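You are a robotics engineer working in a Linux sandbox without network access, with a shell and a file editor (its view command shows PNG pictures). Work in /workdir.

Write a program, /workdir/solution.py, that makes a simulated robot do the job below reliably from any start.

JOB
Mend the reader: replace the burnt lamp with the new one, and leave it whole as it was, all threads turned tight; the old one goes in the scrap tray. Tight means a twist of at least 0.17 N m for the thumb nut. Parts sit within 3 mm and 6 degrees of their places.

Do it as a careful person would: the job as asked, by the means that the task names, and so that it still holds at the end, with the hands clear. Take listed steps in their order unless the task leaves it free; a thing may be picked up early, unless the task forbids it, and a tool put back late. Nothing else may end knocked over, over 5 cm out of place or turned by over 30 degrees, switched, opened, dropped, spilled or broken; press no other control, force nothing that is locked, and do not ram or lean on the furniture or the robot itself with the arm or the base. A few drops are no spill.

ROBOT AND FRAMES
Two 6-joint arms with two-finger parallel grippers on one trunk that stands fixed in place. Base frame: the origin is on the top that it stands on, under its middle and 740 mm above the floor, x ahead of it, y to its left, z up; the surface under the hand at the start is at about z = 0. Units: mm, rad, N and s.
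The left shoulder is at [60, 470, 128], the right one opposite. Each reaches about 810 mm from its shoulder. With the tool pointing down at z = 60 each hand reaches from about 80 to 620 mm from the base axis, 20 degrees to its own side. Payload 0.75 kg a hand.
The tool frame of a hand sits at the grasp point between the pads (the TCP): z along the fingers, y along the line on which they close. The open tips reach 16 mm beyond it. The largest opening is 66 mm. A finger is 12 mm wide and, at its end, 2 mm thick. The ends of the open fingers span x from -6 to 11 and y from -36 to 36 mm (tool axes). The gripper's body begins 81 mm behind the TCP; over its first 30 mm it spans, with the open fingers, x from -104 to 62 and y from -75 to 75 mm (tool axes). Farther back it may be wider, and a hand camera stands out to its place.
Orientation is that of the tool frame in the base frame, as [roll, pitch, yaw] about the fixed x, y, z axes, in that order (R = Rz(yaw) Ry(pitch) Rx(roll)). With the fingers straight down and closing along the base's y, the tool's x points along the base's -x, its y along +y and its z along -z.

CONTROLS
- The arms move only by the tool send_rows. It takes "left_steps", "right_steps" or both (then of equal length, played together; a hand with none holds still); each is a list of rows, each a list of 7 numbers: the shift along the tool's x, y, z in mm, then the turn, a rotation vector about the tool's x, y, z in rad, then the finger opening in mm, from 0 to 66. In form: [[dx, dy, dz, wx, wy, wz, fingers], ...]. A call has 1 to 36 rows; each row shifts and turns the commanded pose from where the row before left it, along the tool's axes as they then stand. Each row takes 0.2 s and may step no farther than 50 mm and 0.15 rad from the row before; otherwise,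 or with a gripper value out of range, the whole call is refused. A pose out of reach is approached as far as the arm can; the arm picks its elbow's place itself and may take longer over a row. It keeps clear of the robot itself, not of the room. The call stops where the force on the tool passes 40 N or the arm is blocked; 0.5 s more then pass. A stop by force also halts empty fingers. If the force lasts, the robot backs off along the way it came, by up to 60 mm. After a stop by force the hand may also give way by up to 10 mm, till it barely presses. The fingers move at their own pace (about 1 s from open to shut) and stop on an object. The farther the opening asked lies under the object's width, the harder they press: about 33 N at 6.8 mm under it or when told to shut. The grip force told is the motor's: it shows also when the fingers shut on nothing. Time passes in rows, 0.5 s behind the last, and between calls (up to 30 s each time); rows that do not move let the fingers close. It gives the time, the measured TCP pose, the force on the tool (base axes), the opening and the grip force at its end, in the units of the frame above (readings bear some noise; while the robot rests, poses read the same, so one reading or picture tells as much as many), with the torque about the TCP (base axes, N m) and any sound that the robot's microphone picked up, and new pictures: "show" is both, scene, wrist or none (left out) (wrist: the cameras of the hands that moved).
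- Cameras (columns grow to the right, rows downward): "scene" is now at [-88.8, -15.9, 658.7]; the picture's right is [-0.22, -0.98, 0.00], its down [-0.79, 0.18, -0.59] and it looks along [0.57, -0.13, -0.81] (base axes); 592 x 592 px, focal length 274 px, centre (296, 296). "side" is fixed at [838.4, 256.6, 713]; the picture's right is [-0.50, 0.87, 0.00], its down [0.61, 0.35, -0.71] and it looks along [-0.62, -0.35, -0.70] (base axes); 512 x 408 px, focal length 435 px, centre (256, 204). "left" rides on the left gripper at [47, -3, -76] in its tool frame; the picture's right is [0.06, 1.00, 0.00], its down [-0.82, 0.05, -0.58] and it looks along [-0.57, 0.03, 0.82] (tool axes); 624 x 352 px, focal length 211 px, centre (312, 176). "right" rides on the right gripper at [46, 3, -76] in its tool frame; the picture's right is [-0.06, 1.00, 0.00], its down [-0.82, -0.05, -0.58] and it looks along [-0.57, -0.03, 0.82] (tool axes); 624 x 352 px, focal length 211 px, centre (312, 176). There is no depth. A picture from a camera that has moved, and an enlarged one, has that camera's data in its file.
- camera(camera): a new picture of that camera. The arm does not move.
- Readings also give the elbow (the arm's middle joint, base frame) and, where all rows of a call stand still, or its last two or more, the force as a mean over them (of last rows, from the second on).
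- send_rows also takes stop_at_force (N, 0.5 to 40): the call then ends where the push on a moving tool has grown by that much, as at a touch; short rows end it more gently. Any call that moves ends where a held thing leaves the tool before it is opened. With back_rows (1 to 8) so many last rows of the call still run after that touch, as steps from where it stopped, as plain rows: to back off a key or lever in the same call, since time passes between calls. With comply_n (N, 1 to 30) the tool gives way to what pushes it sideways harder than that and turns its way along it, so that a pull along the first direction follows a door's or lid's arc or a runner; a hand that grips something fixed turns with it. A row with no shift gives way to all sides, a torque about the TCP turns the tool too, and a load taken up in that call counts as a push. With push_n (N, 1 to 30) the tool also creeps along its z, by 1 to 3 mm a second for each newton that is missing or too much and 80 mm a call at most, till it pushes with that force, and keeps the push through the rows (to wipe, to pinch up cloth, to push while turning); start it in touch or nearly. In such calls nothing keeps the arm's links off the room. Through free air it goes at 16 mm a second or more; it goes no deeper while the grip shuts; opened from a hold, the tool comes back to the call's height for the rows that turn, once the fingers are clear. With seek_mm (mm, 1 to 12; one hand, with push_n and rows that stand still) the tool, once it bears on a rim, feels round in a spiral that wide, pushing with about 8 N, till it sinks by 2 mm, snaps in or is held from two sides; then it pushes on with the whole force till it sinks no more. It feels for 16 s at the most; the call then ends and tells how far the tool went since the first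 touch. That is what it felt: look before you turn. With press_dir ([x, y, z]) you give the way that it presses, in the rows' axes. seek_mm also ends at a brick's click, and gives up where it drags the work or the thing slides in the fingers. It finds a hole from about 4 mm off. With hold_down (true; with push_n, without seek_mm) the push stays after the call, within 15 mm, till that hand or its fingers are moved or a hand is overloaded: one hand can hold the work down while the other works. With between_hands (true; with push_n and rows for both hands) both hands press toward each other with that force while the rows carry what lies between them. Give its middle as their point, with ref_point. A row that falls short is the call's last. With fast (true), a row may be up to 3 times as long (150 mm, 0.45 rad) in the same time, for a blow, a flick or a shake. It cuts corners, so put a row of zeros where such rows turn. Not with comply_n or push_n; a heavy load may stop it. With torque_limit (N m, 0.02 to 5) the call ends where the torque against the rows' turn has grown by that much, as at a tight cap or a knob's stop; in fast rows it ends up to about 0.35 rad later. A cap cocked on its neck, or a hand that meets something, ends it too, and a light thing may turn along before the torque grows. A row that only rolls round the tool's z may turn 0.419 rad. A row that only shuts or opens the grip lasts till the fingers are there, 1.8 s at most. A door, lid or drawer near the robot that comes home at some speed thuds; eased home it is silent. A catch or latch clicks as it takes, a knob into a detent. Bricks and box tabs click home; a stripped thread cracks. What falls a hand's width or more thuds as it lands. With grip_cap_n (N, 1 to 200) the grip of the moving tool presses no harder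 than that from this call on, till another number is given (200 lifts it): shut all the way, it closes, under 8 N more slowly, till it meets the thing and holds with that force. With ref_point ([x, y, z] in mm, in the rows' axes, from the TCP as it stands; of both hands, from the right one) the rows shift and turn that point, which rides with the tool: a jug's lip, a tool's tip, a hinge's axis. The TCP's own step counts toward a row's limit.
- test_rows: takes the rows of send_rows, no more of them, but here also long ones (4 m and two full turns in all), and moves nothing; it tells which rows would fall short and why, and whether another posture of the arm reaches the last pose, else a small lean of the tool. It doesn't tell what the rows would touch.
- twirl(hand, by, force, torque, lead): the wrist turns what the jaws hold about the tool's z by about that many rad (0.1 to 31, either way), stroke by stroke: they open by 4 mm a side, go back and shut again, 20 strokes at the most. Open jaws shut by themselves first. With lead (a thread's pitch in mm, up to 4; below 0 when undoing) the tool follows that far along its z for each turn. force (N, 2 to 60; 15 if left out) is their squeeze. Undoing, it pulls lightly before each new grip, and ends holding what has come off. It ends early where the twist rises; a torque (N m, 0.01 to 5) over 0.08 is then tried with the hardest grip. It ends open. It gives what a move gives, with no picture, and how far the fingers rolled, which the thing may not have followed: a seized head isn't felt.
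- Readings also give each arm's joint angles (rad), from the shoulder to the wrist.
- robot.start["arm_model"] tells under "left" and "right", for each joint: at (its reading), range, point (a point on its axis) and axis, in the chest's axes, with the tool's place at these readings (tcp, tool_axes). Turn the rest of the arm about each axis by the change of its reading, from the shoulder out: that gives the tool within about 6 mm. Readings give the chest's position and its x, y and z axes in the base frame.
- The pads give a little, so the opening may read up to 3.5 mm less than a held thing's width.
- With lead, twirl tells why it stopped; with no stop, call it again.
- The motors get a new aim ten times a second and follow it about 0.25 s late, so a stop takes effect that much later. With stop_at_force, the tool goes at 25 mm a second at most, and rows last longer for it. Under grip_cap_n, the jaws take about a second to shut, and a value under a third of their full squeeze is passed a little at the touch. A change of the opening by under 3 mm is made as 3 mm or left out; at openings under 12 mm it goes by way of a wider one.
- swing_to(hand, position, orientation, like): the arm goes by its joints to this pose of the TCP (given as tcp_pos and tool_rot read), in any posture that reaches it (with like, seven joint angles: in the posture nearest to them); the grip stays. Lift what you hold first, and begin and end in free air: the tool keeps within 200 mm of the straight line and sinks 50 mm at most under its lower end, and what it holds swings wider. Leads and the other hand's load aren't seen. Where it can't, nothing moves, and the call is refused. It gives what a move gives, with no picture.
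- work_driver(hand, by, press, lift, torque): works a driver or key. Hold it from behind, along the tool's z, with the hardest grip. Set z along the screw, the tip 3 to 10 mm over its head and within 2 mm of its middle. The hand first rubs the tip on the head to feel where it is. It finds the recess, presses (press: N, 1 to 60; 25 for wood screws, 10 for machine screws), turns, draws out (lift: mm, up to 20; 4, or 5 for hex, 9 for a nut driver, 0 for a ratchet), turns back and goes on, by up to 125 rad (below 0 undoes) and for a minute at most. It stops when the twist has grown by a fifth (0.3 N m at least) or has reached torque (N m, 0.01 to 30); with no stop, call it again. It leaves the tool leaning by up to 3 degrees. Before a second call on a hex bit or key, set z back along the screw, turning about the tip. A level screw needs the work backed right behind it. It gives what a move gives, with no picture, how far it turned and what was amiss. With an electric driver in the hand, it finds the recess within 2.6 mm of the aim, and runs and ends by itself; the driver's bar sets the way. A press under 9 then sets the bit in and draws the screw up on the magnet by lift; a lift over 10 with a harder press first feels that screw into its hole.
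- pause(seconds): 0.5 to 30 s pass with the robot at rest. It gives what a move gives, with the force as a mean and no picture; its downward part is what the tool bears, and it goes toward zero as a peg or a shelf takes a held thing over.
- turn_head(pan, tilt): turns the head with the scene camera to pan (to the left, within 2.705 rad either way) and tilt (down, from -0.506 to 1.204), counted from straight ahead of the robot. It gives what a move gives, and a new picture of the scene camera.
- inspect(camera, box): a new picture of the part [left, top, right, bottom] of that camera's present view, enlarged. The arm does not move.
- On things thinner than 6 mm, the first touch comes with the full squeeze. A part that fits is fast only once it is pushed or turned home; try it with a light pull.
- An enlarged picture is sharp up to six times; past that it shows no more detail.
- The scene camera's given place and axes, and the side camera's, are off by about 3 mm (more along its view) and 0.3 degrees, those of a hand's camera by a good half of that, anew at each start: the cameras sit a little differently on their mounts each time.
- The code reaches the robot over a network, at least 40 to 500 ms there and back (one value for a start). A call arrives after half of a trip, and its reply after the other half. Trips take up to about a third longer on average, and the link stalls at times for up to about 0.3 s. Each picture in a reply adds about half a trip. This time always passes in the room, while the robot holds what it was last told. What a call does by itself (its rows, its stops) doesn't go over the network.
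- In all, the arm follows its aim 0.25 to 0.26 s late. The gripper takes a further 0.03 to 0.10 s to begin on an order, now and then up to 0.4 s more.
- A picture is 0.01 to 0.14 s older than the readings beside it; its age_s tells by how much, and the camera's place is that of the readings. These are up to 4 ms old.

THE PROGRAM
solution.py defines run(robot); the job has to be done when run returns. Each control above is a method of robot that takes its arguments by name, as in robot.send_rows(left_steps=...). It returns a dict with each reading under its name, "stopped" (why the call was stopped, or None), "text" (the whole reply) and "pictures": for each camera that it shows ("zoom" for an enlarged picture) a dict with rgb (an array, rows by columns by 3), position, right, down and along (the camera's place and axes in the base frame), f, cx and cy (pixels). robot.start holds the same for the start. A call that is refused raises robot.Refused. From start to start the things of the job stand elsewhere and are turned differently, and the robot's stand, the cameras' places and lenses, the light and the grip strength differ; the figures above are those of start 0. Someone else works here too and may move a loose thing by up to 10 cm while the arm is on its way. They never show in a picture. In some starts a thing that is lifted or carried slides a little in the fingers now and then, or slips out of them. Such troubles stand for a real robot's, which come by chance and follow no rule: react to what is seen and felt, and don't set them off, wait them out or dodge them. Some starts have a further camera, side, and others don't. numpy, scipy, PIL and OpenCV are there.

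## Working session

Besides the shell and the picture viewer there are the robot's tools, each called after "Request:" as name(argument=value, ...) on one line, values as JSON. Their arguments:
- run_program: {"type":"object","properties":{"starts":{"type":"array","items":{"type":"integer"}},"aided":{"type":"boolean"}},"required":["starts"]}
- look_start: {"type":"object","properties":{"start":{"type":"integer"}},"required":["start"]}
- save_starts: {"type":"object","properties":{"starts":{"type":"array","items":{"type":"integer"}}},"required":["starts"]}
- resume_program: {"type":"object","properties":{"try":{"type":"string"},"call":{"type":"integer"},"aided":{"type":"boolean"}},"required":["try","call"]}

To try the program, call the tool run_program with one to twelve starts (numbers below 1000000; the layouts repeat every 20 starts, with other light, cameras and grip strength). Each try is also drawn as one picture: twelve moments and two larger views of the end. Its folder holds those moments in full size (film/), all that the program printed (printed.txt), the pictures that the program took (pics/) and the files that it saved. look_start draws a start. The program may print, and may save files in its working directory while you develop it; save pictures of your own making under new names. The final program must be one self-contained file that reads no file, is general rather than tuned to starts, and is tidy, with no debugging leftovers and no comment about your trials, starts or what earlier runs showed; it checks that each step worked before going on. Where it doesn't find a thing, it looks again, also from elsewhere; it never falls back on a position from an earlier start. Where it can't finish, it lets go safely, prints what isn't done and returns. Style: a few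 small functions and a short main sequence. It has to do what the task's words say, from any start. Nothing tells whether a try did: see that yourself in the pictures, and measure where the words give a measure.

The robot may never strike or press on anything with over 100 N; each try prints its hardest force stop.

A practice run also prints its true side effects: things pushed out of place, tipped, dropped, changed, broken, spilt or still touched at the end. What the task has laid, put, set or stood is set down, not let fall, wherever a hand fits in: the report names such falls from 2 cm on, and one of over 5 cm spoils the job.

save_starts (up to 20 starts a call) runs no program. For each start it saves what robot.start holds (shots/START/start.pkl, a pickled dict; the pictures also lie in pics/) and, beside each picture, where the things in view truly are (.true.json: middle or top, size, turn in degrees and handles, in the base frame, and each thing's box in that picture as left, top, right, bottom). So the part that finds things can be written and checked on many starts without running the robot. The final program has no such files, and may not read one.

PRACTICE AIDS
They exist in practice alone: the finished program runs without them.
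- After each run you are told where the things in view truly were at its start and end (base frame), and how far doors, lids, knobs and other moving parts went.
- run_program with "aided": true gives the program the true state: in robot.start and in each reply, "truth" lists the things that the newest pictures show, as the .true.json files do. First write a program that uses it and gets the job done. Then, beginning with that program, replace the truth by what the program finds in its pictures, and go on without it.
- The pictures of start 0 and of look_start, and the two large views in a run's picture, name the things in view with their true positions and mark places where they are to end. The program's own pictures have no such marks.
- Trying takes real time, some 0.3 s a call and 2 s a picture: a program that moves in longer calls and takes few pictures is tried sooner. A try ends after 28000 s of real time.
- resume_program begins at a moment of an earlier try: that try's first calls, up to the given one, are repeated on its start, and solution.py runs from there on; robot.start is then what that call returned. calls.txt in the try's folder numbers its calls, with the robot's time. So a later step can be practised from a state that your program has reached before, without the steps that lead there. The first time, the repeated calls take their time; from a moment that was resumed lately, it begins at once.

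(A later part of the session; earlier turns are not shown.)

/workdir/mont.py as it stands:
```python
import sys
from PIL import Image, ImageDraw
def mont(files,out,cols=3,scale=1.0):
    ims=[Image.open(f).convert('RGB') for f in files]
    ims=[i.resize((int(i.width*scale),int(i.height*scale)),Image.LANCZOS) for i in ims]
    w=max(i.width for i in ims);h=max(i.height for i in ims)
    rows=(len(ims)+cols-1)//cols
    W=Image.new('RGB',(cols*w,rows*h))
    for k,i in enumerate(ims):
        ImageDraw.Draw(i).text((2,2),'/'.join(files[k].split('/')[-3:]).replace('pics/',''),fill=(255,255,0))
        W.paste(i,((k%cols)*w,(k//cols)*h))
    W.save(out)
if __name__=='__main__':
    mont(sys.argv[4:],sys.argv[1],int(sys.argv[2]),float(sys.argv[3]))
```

```bash
cd /workdir; grep -v "^\[[0-9]*\] *go " runs/025_start4/log.txt | cut -c1-210 | head -230
```

```text
[688] ===== 11 screw on the thumb nut 1
[688] > move _ thumb nut 1 [278.5  98.9  94. ] yaw 0.3 tilt [0. 0.] 
[688]  > pick _ left thumb nut 1 [278.5  98.9  94. ] yaw 0.3 tilt [0. 0.] 0.26 
[692]    fit share 0.03 score 0.17 [335.9 240.1  -1. ] yaw 0.1 tilt [-0. -0.] pic 4
[692]    !! look Lost('the thumb nut 1 is not where it was')
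[692]   !! pick Lost('the thumb nut 1 is not where it was')
[692]  !! move Lost('the thumb nut 1 is not where it was')
[692] > recover _ thumb nut 1 
[692]  > seek _ thumb nut 1 [330.56 231.64  -1.03] 
[692]   > seek_from_above _ thumb nut 1 
[697]    fit share 0.87 score 0.97 [270.4 160.2  -0. ] yaw -0.0 tilt [ 0.1 -0.1] pic 9
[697] > move _ thumb nut 1 [278.5  98.9  94. ] yaw 0.3 tilt [0. 0.] 
[697]  > pick _ left thumb nut 1 [278.5  98.9  94. ] yaw 0.3 tilt [0. 0.] 0.26 
[701]    fit share 0.73 score 0.80 [270.8 159.9  -0. ] yaw -0.0 tilt [-0.1  0. ] pic 13
[701]   look thumb nut 1 [270.8 159.9  -0. ] yaw -0.0 tilt [0. 0.]
[705]    fit share 0.76 score 0.76 [270.8 159.5   0.2] yaw -0.0 tilt [-0.   0.1] pic 17
[705]   look thumb nut 1 [270.8 159.5   0.2] yaw -0.0 tilt [0. 0.]
[708]   t=1409.4 grip left [269.6 161.7  19. ] yaw -74.8 tilt [-3.7 13.7] F [5.4, -5.8, 0.5] T [0.11, 0.01, -0.02] w 23.3 32.9 
[709]  > put_on _ left [278.5  98.9  94. ] yaw 30.3 tilt [0. 0.] 
[713]   fit share 0.51 score 0.40 [ 3.4  0.3 15.1] yaw -74.4 tilt [14.2  0.1] pic 25
[713]   load thumb nut 1 0.5121951219512195 held [ 3.39  0.26 15.06] change [ 1.13 -0.35 -3.71] [-0.  0.  0.]
[721]   t=1434.3 lowered 3.4 calls 5 left [276.5  99.9 112.8] yaw -44.6 tilt [-10.1   9.8] F [-3.1, 1.8, 13.6] T [0.27, 0.21, 0.12] w 23.3 33.0 
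[723]   fit share 0.83 score 0.46 [ 1.8  0.  19.2] yaw -74.4 tilt [14.2  0.1] pic 35
[723]   load thumb nut 1 0.8292682926829268 held [ 1.83  0.02 19.17] change [-1.56 -0.24  4.11] [-0. -0.  0.]
[732]   t=1454.0 lowered 0.0 calls 6 left [276.4 100.1 113.1] yaw -44.6 tilt [-10.3  10.4] F [0.1, -0.1, 6.6] T [0.09, -0.06, -0.07] w 23.3 32.8 
[737]    fit share 0.76 score 0.84 [279.2  98.2  92. ] yaw 30.3 tilt [0.2 0.5] pic 49
[737]   look thumb nut 1 [279.2  98.2  92. ] yaw 30.3 tilt [0. 0.]
[746] t=1477.9 grip left [278.9  97.6 113.3] yaw 103.8 tilt [-0.2  0.2] F [1.0, -4.1, -0.1] T [-0.06, 0.01, 0.05] w 23.3 32.7 
[748] roll -5.78 q6 -2.894 twist 0.09 z 111.8 w 23.3 
[752] t=1494.8 grip left [278.5  97.3 113.7] yaw 103.9 tilt [-0.1  0.3] F [2.1, -6.7, -0.2] T [0.17, 0.03, 0.01] w 23.3 32.9 
[754] roll -5.78 q6 -2.889 twist 0.07 z 112.3 w 23.3 
[760] t=1515.5 grip left [278.1  98.9 112.8] yaw 104.0 tilt [0.  0.3] F [-4.6, 5.6, 0.1] T [-0.09, 0.02, 0.07] w 23.3 32.9 
[762] roll -5.78 q6 -2.894 twist 0.15 z 111.2 w 23.3 
[767] t=1532.5 grip left [278.1  98.8 108.8] yaw 103.7 tilt [0. 0.] F [1.5, 0.2, 4.7] T [0.04, -0.03, 0.06] w 23.3 32.6 
[769] roll -5.78 q6 -2.895 twist 0.12 z 107.7 w 23.3 
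[773] t=1547.7 grip left [278.1  98.7 108.6] yaw 103.7 tilt [ 0.1 -0.2] F [-1.3, 0.4, -0.2] T [-0.05, 0.02, 0.03] w 23.3 32.8 
[775] roll -5.78 q6 -2.892 twist 0.13 z 107.6 w 23.3 
[780] t=1564.6 grip left [278.   98.8 109.2] yaw 103.1 tilt [ 0.1 -0.1] F [-5.8, 8.7, -0.1] T [-0.21, -0.11, 0.05] w 23.3 33.1 
[782] roll -5.77 q6 -2.887 twist 0.11 z 108.0 w 23.3 
[788] t=1582.9 grip left [278.1  98.6 108.3] yaw 103.2 tilt [-0.1 -0.1] F [2.6, -2.5, -0.6] T [0.12, 0.21, -0.09] w 23.0 33.1 
[790]     note: stopped in row 11 (left hand): the torque grew by the amount asked; the commanded pose is now the measured one
[790] roll -5.77 q6 -0.926 twist -0.44 z 107.6 w 23.3 stopped in row 11 (left hand): the torque grew by the amount asked; the commanded pose is now the measured one
[796]  t=1598.7 grip left [278.5  98.6 106.3] yaw -2.9 tilt [ 0.  -0.1] F [-0.8, -1.0, 3.8] T [0.0, -0.05, 0.04] w 23.5 33.2 
[797]  roll -0.05 q6 0.990 twist 0.55 z 106.3 w 23.5 
[799]  roll -0.05 q6 0.941 twist 0.51 z 106.3 w 23.8 
[801]  roll -0.05 q6 0.883 twist 0.49 z 106.2 w 23.8 
[803]  roll -0.05 q6 0.834 twist 0.43 z 106.2 w 23.8 
[805]  roll -0.05 q6 0.779 twist 0.4 z 106.1 w 23.8 
[807]  roll -0.05 q6 0.727 twist 0.39 z 106.0 w 23.8 
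[809]  roll -0.05 q6 0.682 twist 0.35 z 106.0 w 23.5 
[811]  roll -0.05 q6 0.629 twist 0.29 z 106.0 w 23.5 
[813]  roll -0.05 q6 0.581 twist 0.36 z 105.9 w 23.3 
[815]  roll -0.05 q6 0.536 twist 0.47 z 105.9 w 23.3 
[817]  roll -0.05 q6 0.485 twist 0.58 z 106.0 w 23.3 
[819]  roll -0.05 q6 0.439 twist 0.63 z 106.0 w 23.3 
[821]  roll -0.05 q6 0.389 twist 0.59 z 106.0 w 23.5 
[823]  roll -0.05 q6 0.334 twist 0.56 z 105.8 w 23.5 
[824] wrench 0.36 calls 34
[826] STATE 12 t 1638.4
[826] ===== 12 screw on the thumb nut 2
[826] > move _ thumb nut 2 [373.    5.5  94. ] yaw 0.3 tilt [0. 0.] 
[826]  > pick _ left thumb nut 2 [373.    5.5  94. ] yaw 0.3 tilt [0. 0.] 0.26 
[831]    fit share 0.81 score 0.83 [269.3 232.6  -0.6] yaw -0.1 tilt [0.1 0.2] pic 143
[831]   look thumb nut 2 [269.3 232.6  -0.6] yaw -0.1 tilt [0. 0.]
[834]    fit share 0.77 score 0.72 [269.2 233.    0.5] yaw -0.1 tilt [-0.  -0.3] pic 146
[834]   look thumb nut 2 [269.2 233.    0.5] yaw -0.1 tilt [0. 0.]
[836]   t=1655.4 grip left [269.8 233.4  18.1] yaw -30.1 tilt [ 0.2 -0.1] F [0.8, -2.8, 4.1] T [0.08, 0.07, 0.08] w 23.5 33.1 
[837]  > put_on _ left [373.    5.5  94. ] yaw -14.7 tilt [0. 0.] 
[841]   fit share 0.73 score 0.68 [-2.8 -0.  20.2] yaw -30.0 tilt [-0.2  0. ] pic 153
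[841]   load thumb nut 2 0.7272727272727273 held [-2.84 -0.05 20.18] change [-3.07  0.63  2.57] [ 0. -0.  0.]
[853]   t=1687.3 lowered -2.0 calls 5 left [372.    5.9 112.2] yaw -44.7 tilt [-0.1  0.4] F [-3.6, 3.5, 1.1] T [0.25, -0.16, 0.06] w 23.3 32.5 
[858]    fit share 0.87 score 0.89 [372.9   4.8  93.8] yaw -14.7 tilt [ 0.  -0.1] pic 170
[858]   look thumb nut 2 [372.9   4.8  93.8] yaw -14.7 tilt [0. 0.]
[871] t=1717.0 grip left [372.5   5.8 113.9] yaw 107.5 tilt [ 0.4 -0.4] F [2.8, -2.3, -0.4] T [0.05, -0.03, 0.17] w 23.5 33.2 
[873] roll -5.79 q6 -2.889 twist 0.08 z 113.2 w 23.5 
[883] t=1742.6 grip left [372.5   4.9 111.5] yaw 106.9 tilt [0.  0.2] F [10.1, -14.5, 5.2] T [0.08, 0.12, 0.04] w 23.5 33.3 
[885] roll -5.78 q6 -2.895 twist 0.12 z 111.0 w 23.3 
[895] t=1769.0 grip left [372.6   5.2 112.5] yaw 107.0 tilt [-0.1  0.3] F [12.2, -15.8, 2.1] T [0.03, 0.14, -0.02] w 23.3 33.8 
[897] roll -5.78 q6 -2.890 twist 0.12 z 111.7 w 23.3 
[901] t=1785.3 grip left [372.8   4.3 111.3] yaw 107.2 tilt [-0.1  0.3] F [-1.6, 2.4, 2.1] T [0.1, 0.13, 0.0] w 23.3 32.5 
[903] roll -5.79 q6 -2.890 twist 0.16 z 110.6 w 23.3 
[908] t=1802.1 grip left [372.1   5.5 110.1] yaw 106.8 tilt [0. 0.] F [-2.8, 4.9, -0.3] T [-0.05, 0.08, -0.04] w 23.3 33.2 
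[910] roll -5.78 q6 -2.884 twist 0.13 z 109.2 w 23.3 
[917] t=1823.7 grip left [372.7   4.2 110.5] yaw 107.3 tilt [-0.3  0.5] F [6.0, -7.0, -0.4] T [0.23, 0.0, -0.08] w 23.3 33.1 
[919] roll -5.79 q6 -2.887 twist 0.09 z 110.0 w 23.3 
[923] t=1840.8 grip left [372.6   4.2 107.9] yaw 107.3 tilt [-0.1  0.4] F [2.3, -4.3, 4.7] T [0.1, 0.12, 0.06] w 23.3 32.9 
[925]     note: stopped in row 13 (left hand): the torque grew by the amount asked; the commanded pose is now the measured one
[925] roll -5.79 q6 -1.427 twist -0.37 z 107.2 w 23.0 stopped in row 13 (left hand): the torque grew by the amount asked; the commanded pose is now the measured one
[932]  t=1858.3 grip left [373.3   5.4 109.1] yaw 0.1 tilt [-0.2  0.3] F [11.9, -16.5, 2.0] T [0.45, 0.11, 0.11] w 23.8 33.2 
[933]  roll -0.05 q6 0.976 twist 0.36 z 109.4 w 23.8 
[935]  roll -0.05 q6 0.924 twist 0.27 z 109.3 w 23.5 
[937]  roll -0.05 q6 0.875 twist 0.26 z 109.5 w 23.5 
[939]  roll -0.05 q6 0.829 twist 0.38 z 109.6 w 23.3 
[941]  roll -0.05 q6 0.775 twist 0.4 z 109.7 w 23.3 
[943]  roll -0.05 q6 0.731 twist 0.46 z 109.6 w 23.3 
[945]  roll -0.05 q6 0.684 twist 0.52 z 109.6 w 23.3 
[947]  roll -0.05 q6 0.632 twist 0.58 z 109.7 w 23.3 
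[949]  roll -0.05 q6 0.585 twist 0.53 z 109.7 w 23.3 
[951]  roll -0.05 q6 0.536 twist 0.59 z 109.7 w 23.3 
[953]  roll -0.05 q6 0.488 twist 0.62 z 109.7 w 23.3 
[955]  roll -0.05 q6 0.437 twist 0.64 z 109.7 w 23.3 
[957]  roll -0.05 q6 0.386 twist 0.6 z 109.9 w 23.5 
[959]  roll -0.05 q6 0.335 twist 0.59 z 109.9 w 23.5 
[960] wrench 0.39 calls 35
[962] STATE 13 t 1898.2
[962] ===== 13 screw on the thumb nut 3
[962] > move _ thumb nut 3 [372.5  99.5  94. ] yaw 0.3 tilt [0. 0.] 
[962]  > pick _ left thumb nut 3 [372.5  99.5  94. ] yaw 0.3 tilt [0. 0.] 0.26 
[967]    fit share 0.84 score 0.88 [169.3 169.2   0.3] yaw -0.1 tilt [-0.1  0.1] pic 279
[967]   look thumb nut 3 [169.3 169.2   0.3] yaw -0.1 tilt [0. 0.]
[973]    fit share 0.69 score 0.80 [169.1 168.9  -0.1] yaw -0.1 tilt [0. 0.] pic 285
[973]   look thumb nut 3 [169.1 168.9  -0.1] yaw -0.1 tilt [0. 0.]
[977]   t=1923.7 grip left [167.7 168.8  18.5] yaw -74.8 tilt [-0.  -0.1] F [1.6, 0.1, 4.6] T [0.09, -0.02, 0.05] w 23.8 33.3 
[978]  > put_on _ left [372.5  99.5  94. ] yaw -59.7 tilt [0. 0.] 
[982]   fit share 0.47 score 0.33 [-1.7  0.1 20.3] yaw -74.7 tilt [-0.1 -0. ] pic 294
[982]   load thumb nut 3 0.4666666666666667 held [-1.7   0.06 20.27] change [-1.3  -1.25  1.71] [-0. -0. -0.]
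[992]   t=1952.7 lowered -1.4 calls 6 left [372.2  99.3 112.8] yaw -134.3 tilt [-0.  0.] F [-2.6, 1.4, 5.7] T [0.1, 0.15, 0.12] w 23.8 33.3 
[997]    fit share 0.78 score 0.83 [371.5  98.6  91.9] yaw -59.6 tilt [0.4 0.2] pic 309
[997]   look thumb nut 3 [371.5  98.6  91.9] yaw -59.6 tilt [0. 0.]
[1007] t=1979.9 grip left [371.8  99.5 112.5] yaw 114.1 tilt [ 0.  -0.2] F [7.1, -7.8, -0.2] T [0.02, 0.17, -0.03] w 23.3 33.6 
[1009] roll -5.80 q6 -2.881 twist 0.13 z 111.5 w 23.3 
[1014] t=1996.5 grip left [372.3  98.6 114.3] yaw 113.6 tilt [-0.   0.3] F [2.7, -5.3, 0.3] T [0.15, -0.06, -0.04] w 23.3 33.1 
[1016] roll -5.79 q6 -2.884 twist 0.14 z 113.1 w 23.3 
[1021] t=2014.7 grip left [372.2  98.8 110.5] yaw 113.7 tilt [0.3 0.2] F [-1.7, -0.7, 3.2] T [-0.06, 0.0, 0.06] w 23.3 33.1 
[1023] roll -5.79 q6 -2.887 twist 0.07 z 109.2 w 23.3 
[1027] t=2030.8 grip left [372.   99.1 111.3] yaw 113.7 tilt [ 0.2 -0. ] F [2.5, -2.8, -0.8] T [-0.13, 0.25, 0.0] w 23.3 32.9 
[1029] roll -5.79 q6 -2.894 twist 0.12 z 110.3 w 23.3 
[1033] t=2047.0 grip left [372.3  98.3 109.8] yaw 113.3 tilt [-0.1  0. ] F [6.8, -7.7, 0.1] T [0.06, 0.11, 0.03] w 23.3 32.8 
[1035] roll -5.78 q6 -2.890 twist 0.12 z 109.0 w 23.3 
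[1039] t=2061.8 grip left [371.7 100.  109.6] yaw 112.8 tilt [0.1 0.1] F [1.8, -4.2, 0.1] T [0.15, -0.05, 0.11] w 23.3 32.6 
[1041] roll -5.77 q6 -2.897 twist 0.15 z 108.5 w 23.3 
[1046] t=2078.0 grip left [372.2  98.4 107.9] yaw 112.5 tilt [-0.1  0.2] F [6.9, -10.1, 0.4] T [0.09, 0.13, 0.07] w 23.3 33.0 
[1048]     note: stopped in row 12 (left hand): the torque grew by the amount asked; the commanded pose is now the measured one
[1048] roll -5.77 q6 -0.914 twist -0.53 z 107.3 w 22.8 stopped in row 12 (left hand): the torque grew by the amount asked; the commanded pose is now the measured one
[1056]  t=2096.2 grip left [371.9  99.  107.6] yaw 6.4 tilt [0.  0.1] F [0.6, -1.3, -0.7] T [0.14, 0.08, 0.1] w 23.8 33.0 
[1057]  roll -0.05 q6 0.977 twist 0.46 z 107.7 w 23.8 
[1059]  roll -0.05 q6 0.927 twist 0.4 z 107.8 w 23.8 
[1061]  roll -0.05 q6 0.873 twist 0.35 z 107.8 w 23.8 
[1063]  roll -0.05 q6 0.825 twist 0.3 z 107.9 w 23.5 
[1065]  roll -0.05 q6 0.773 twist 0.28 z 107.9 w 23.5 
[1067]  roll -0.05 q6 0.725 twist 0.37 z 108.0 w 23.3 
[1069]  roll -0.05 q6 0.677 twist 0.51 z 108.0 w 23.3 
[1071]  roll -0.05 q6 0.627 twist 0.62 z 108.2 w 23.3 
[1073]  roll -0.05 q6 0.584 twist 0.6 z 108.2 w 23.5 
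[1074] wrench 0.48 calls 26
[1076] STATE 14 t 2122.8
[1076] ===== 14 screw on the thumb nut 4
[1076] > move _ thumb nut 4 [279.    4.9  94. ] yaw 0.3 tilt [0. 0.] 
[1076]  > pick _ left thumb nut 4 [279.    4.9  94. ] yaw 0.3 tilt [0. 0.] 0.26 
[1081]    fit share 0.72 score 0.83 [209.3 221.6  -0.9] yaw 0.9 tilt [0.3 0.5] pic 393
[1081]   look thumb nut 4 [209.3 221.6  -0.9] yaw 0.9 tilt [0. 0.]
[1084]    fit share 0.71 score 0.70 [210.  220.6  -2. ] yaw 0.9 tilt [-0.   0.3] pic 396
[1084]   look thumb nut 4 [210.  220.6  -2. ] yaw 0.9 tilt [0. 0.]
[1087]   t=2141.3 grip left [209.9 221.3  17.4] yaw -59.4 tilt [ 0.2 -0.1] F [-3.4, 3.8, -0.4] T [-0.09, -0.09, -0.1] w 23.8 33.3 
[1088]  > put_on _ left [279.    4.9  94. ] yaw 105.3 tilt [0. 0.] 
[1092]   fit share 0.43 score 0.40 [-1.5 -0.1 19.6] yaw -60.4 tilt [-0.1  0.1] pic 404
[1092]   load thumb nut 4 0.4318181818181818 held [-1.54 -0.07 19.58] change [-0.85  0.12  0.17] [ 0. -0.  0.]
[1101]   t=2171.3 lowered 1.6 calls 6 left [278.4   2.5 115.2] yaw 45.0 tilt [-0.2  0.7] F [2.4, -4.0, 8.7] T [0.14, 0.0, -0.13] w 23.8 32.9 
[1106]    fit share 0.46 score 0.72 [269.2  -2.4  94.4] yaw 105.3 tilt [ 0.2 -0.3] pic 418
[1106]    !! look Lost('the thumb nut 4 is not where it was')
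[1106]   !! put_on Lost('the thumb nut 4 is not where it was')
[1106]  !! move Lost('the thumb nut 4 is not where it was')
[1106] > recover _ thumb nut 4 
[1106]  > seek _ thumb nut 4 [278.79   3.98  96.2 ] 
[1106]   > seek_from_above _ thumb nut 4 
[1112]    fit share 0.34 score 0.48 [449.4   7.2   0.1] yaw 0.0 tilt [0.  0.2] pic 424
[1112]   > seek_by_hand _ thumb nut 4 [278.79   3.98  96.2 ] 
[1116]    fit share 0.28 score 0.61 [271.9  -0.9  88. ] yaw -0.0 tilt [-0.1  0.1] pic 428
[1122]    fit share 0.49 score 0.74 [269.8  -1.2  91. ] yaw -0.0 tilt [ 0.  -0.1] pic 434
[1128]    fit share 0.24 score 0.32 [330.9  41.7  90.1] yaw -0.0 tilt [ 0.1 -0.1] pic 440
[1134]    fit share 0.47 score 0.76 [272.4  -1.   87.4] yaw 0.0 tilt [-0.1 -0.1] pic 446
[1140]    fit share 0.34 score 0.58 [494.9 -95.6  -1.6] yaw -0.0 tilt [ 0.6 -0.1] pic 452
[1146]    fit share 0.32 score 0.66 [247.1  34.6  -0.1] yaw 0.0 tilt [0.  0.1] pic 458
[1152]    fit share 0.19 score 0.61 [271.5   3.8  91.6] yaw 0.0 tilt [-0. -0.] pic 464
[1158]    fit share 0.50 score 0.76 [269.8   1.4  88.6] yaw -0.0 tilt [ 0.1 -0.1] pic 470
[1158]   > seek_from_above _ thumb nut 4 
[1163]    fit share 0.36 score 0.48 [449.5   6.9   0.1] yaw 0.0 tilt [0.1 0.1] pic 475
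[1163]   > seek_by_hand _ thumb nut 4 [278.79   3.98  96.2 ] 
[1167]    fit share 0.23 score 0.62 [271.5  -1.1  88. ] yaw 0.0 tilt [-0.2 -0. ] pic 479
[1174]    fit share 0.54 score 0.76 [270.   -0.9  90.1] yaw -0.0 tilt [ 0.  -0.1] pic 486
[1181]    fit share 0.19 score 0.19 [329.9  41.9  92.5] yaw 0.0 tilt [-0.1 -0.2] pic 493
[1187]    fit share 0.43 score 0.74 [272.3  -1.4  87.9] yaw 0.0 tilt [-0.1 -0. ] pic 499
[1194]    fit share 0.31 score 0.57 [493.3 -95.2  -0.6] yaw 0.0 tilt [0.3 0.1] pic 506
[1200]    fit share 0.25 score 0.60 [247.4  34.3   0.6] yaw 0.0 tilt [-0.1 -0. ] pic 512
[1206]    fit share 0.20 score 0.59 [271.7   3.7  92.1] yaw 0.0 tilt [0.  0.1] pic 518
[1212]    fit share 0.49 score 0.83 [270.1   1.7  88.2] yaw 0.0 tilt [-0.1 -0. ] pic 524
[1212]   !! seek Failed('the thumb nut 4 is nowhere to be seen')
[1212]  !! recover Failed('the thumb nut 4 is nowhere to be seen')
[1212] Traceback (most recent call last):
  File "solution.py", line 1209, in play
    log('=====',k,text); attempt(bench,action,*args); save_state(bench,k+1)
                         ~~~~~~~^^^^^^^^^^^^^^^^^^^^
  File "solution.py", line 1086, in attempt
    bench.recover(lost.thing)
    ~~~~~~~~~~~~~^^^^^^^^^^^^
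  File "solution.py", line 1138, in g
    try: r=f(*a,**k)
           ~^^^^^^^^
  File "solution.py", line 951, in recover
    self.seek(thing, thing.position)
    ~~~~~~~~~^^^^^^^^^^^^^^^^^^^^^^^
  File "solution.py", line 1138, in g
    try: r=f(*a,**k)
           ~^^^^^^^^
  File "solution.py", line 807, in seek
    raise Failed(f"the {thing.name} is nowhere to be seen")
<run_path>.Failed: the thumb nut 4 is nowhere to be seen
```

View /workdir/runs/025_start4/film.png

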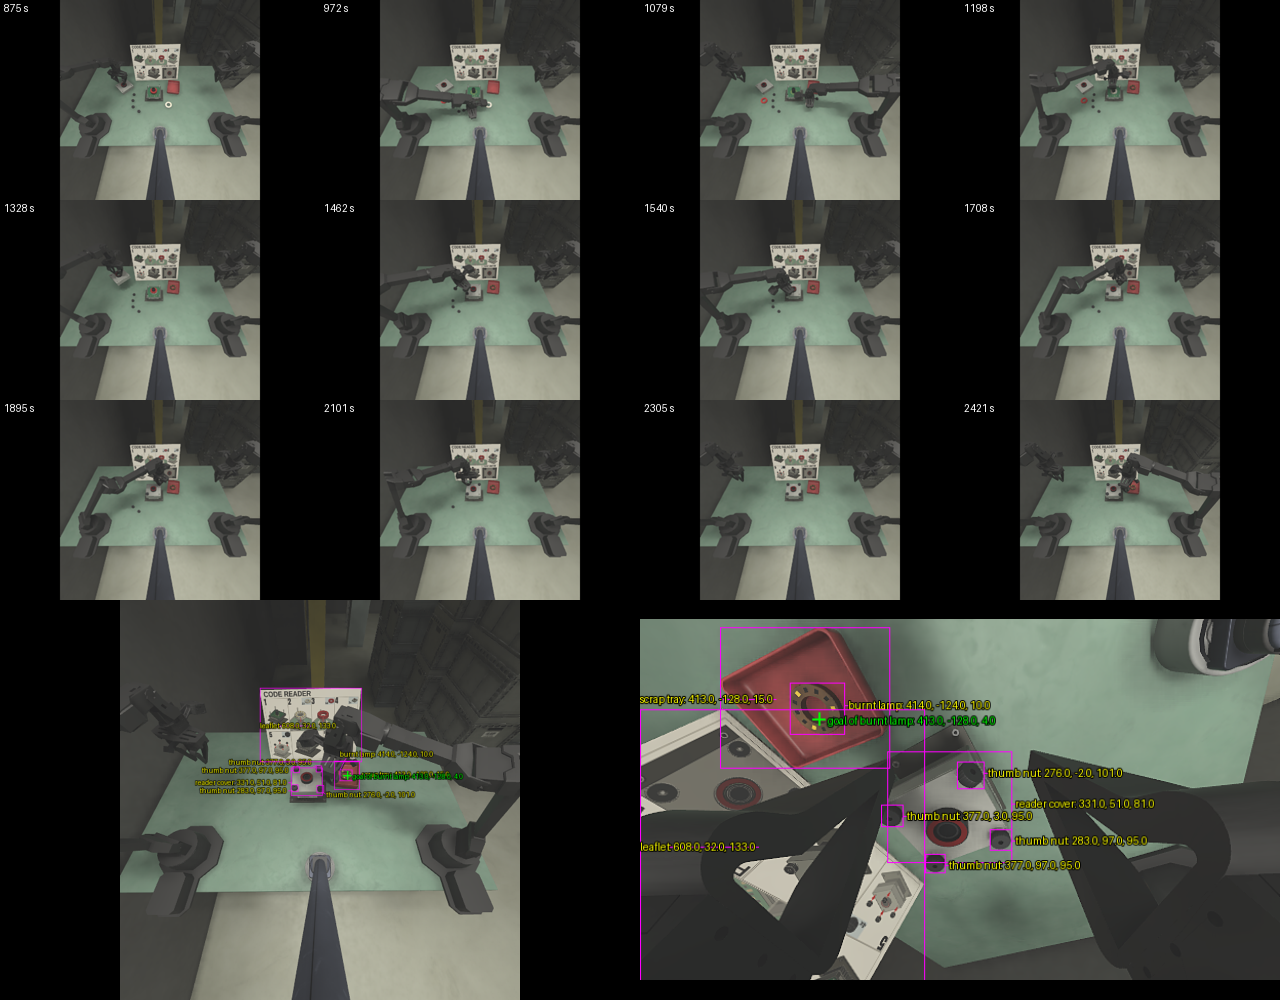

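```bash
cd /workdir; R=runs/025_start4; python3 mont.py /tmp/m.png 3 0.8 $R/fit_0713.jpg $R/fit_0723.jpg $R/fit_0841.jpg $R/fit_0982.jpg $R/fit_1092.jpg $R/fit_1106.jpg $R/fit_1084.jpg $R/fit_0997.jpg $R/fit_1174.jpg; grep -n "^\[10\(8[4-9]\|9.\)\]\|^\[110[0-6]\]" $R/log.txt | cut -c1-200
```

```text
241:[1084]    fit share 0.71 score 0.70 [210.  220.6  -2. ] yaw 0.9 tilt [-0.   0.3] pic 396
242:[1084]   look thumb nut 4 [210.  220.6  -2. ] yaw 0.9 tilt [0. 0.]
243:[1086]   go left [210.  220.6  17.5] yaw -59.1 tilt [-0.  0.] 1 calls 2 miss [ 0.2 -0.6  0.4] [ 0.  -0.1  0.2] t=2139.6
244:[1087]   t=2141.3 grip left [209.9 221.3  17.4] yaw -59.4 tilt [ 0.2 -0.1] F [-3.4, 3.8, -0.4] T [-0.09, -0.09, -0.1] w 23.8 33.3 
245:[1088]   go left [209.9 221.3  32.4] yaw -59.4 tilt [ 0.2 -0.1] None calls 1 miss [ 1.2 -1.4 -0. ] [-0.1 -0.1 -0.2] t=2143.6
246:[1088]  > put_on _ left [279.    4.9  94. ] yaw 105.3 tilt [0. 0.] 
247:[1089]   go left [208.6 222.7 146.4] yaw -59.2 tilt [ 0.3 -0.2] None calls 1 miss [ 0.8 -0.9  1.9] [-0.1 -0.1 -0.5] t=2145.9
248:[1090]   go left [278.4   4.6 146.4] yaw 45.0 tilt [0.  0.2] None calls 1 miss [-2.4 -0.1 -1.7] [ 0.3  0.1 -0.1] t=2151.4
249:[1091]   go left [278.4   4.6 138.4] yaw 45.0 tilt [0.  0.2] None calls 1 miss [-2.1 -0.6  0.1] [ 0.1  0.1 -0.1] t=2153.1
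250:[1092]   fit share 0.43 score 0.40 [-1.5 -0.1 19.6] yaw -60.4 tilt [-0.1  0.1] pic 404
251:[1092]   load thumb nut 4 0.4318181818181818 held [-1.54 -0.07 19.58] change [-0.85  0.12  0.17] [ 0. -0.  0.]
252:[1093]   go left [277.9   3.9 126.6] yaw 45.0 tilt [0.  0.2] 1.2 calls 1 miss [ 0.5 -0.5 -0.9] [-0.2 -0.2 -0.1] t=2155.6
253:[1095]   go left [277.9   3.9 122.6] yaw 45.0 tilt [0.  0.2] 0.7 calls 2 miss [ 0.2 -0.3 -0.4] [-0.1 -0.1 -0.1] t=2159.0
254:[1101]   t=2171.3 lowered 1.6 calls 6 left [278.4   2.5 115.2] yaw 45.0 tilt [-0.2  0.7] F [2.4, -4.0, 8.7] T [0.14, 0.0, -0.13] w 23.8 32.9 
255:[1104]   go left [278.6   1.5 133.9] yaw 44.9 tilt [-0.2  0.9] None calls 1 miss [0.2 0.3 1.6] [-0.1 -0.1 -0.1] t=2176.4
256:[1105]   go left [278.4   1.2 167.3] yaw 45.0 tilt [-0.1  0.8] None calls 1 miss [ 0.7 -0.5  0.6] [ 0.  -0.2 -0.1] t=2178.2
257:[1106]    fit share 0.46 score 0.72 [269.2  -2.4  94.4] yaw 105.3 tilt [ 0.2 -0.3] pic 418
258:[1106]    !! look Lost('the thumb nut 4 is not where it was')
259:[1106]   !! put_on Lost('the thumb nut 4 is not where it was')
260:[1106]  !! move Lost('the thumb nut 4 is not where it was')
261:[1106] > recover _ thumb nut 4 
262:[1106]  > seek _ thumb nut 4 [278.79   3.98  96.2 ] 
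263:[1106]   > seek_from_above _ thumb nut 4 
```

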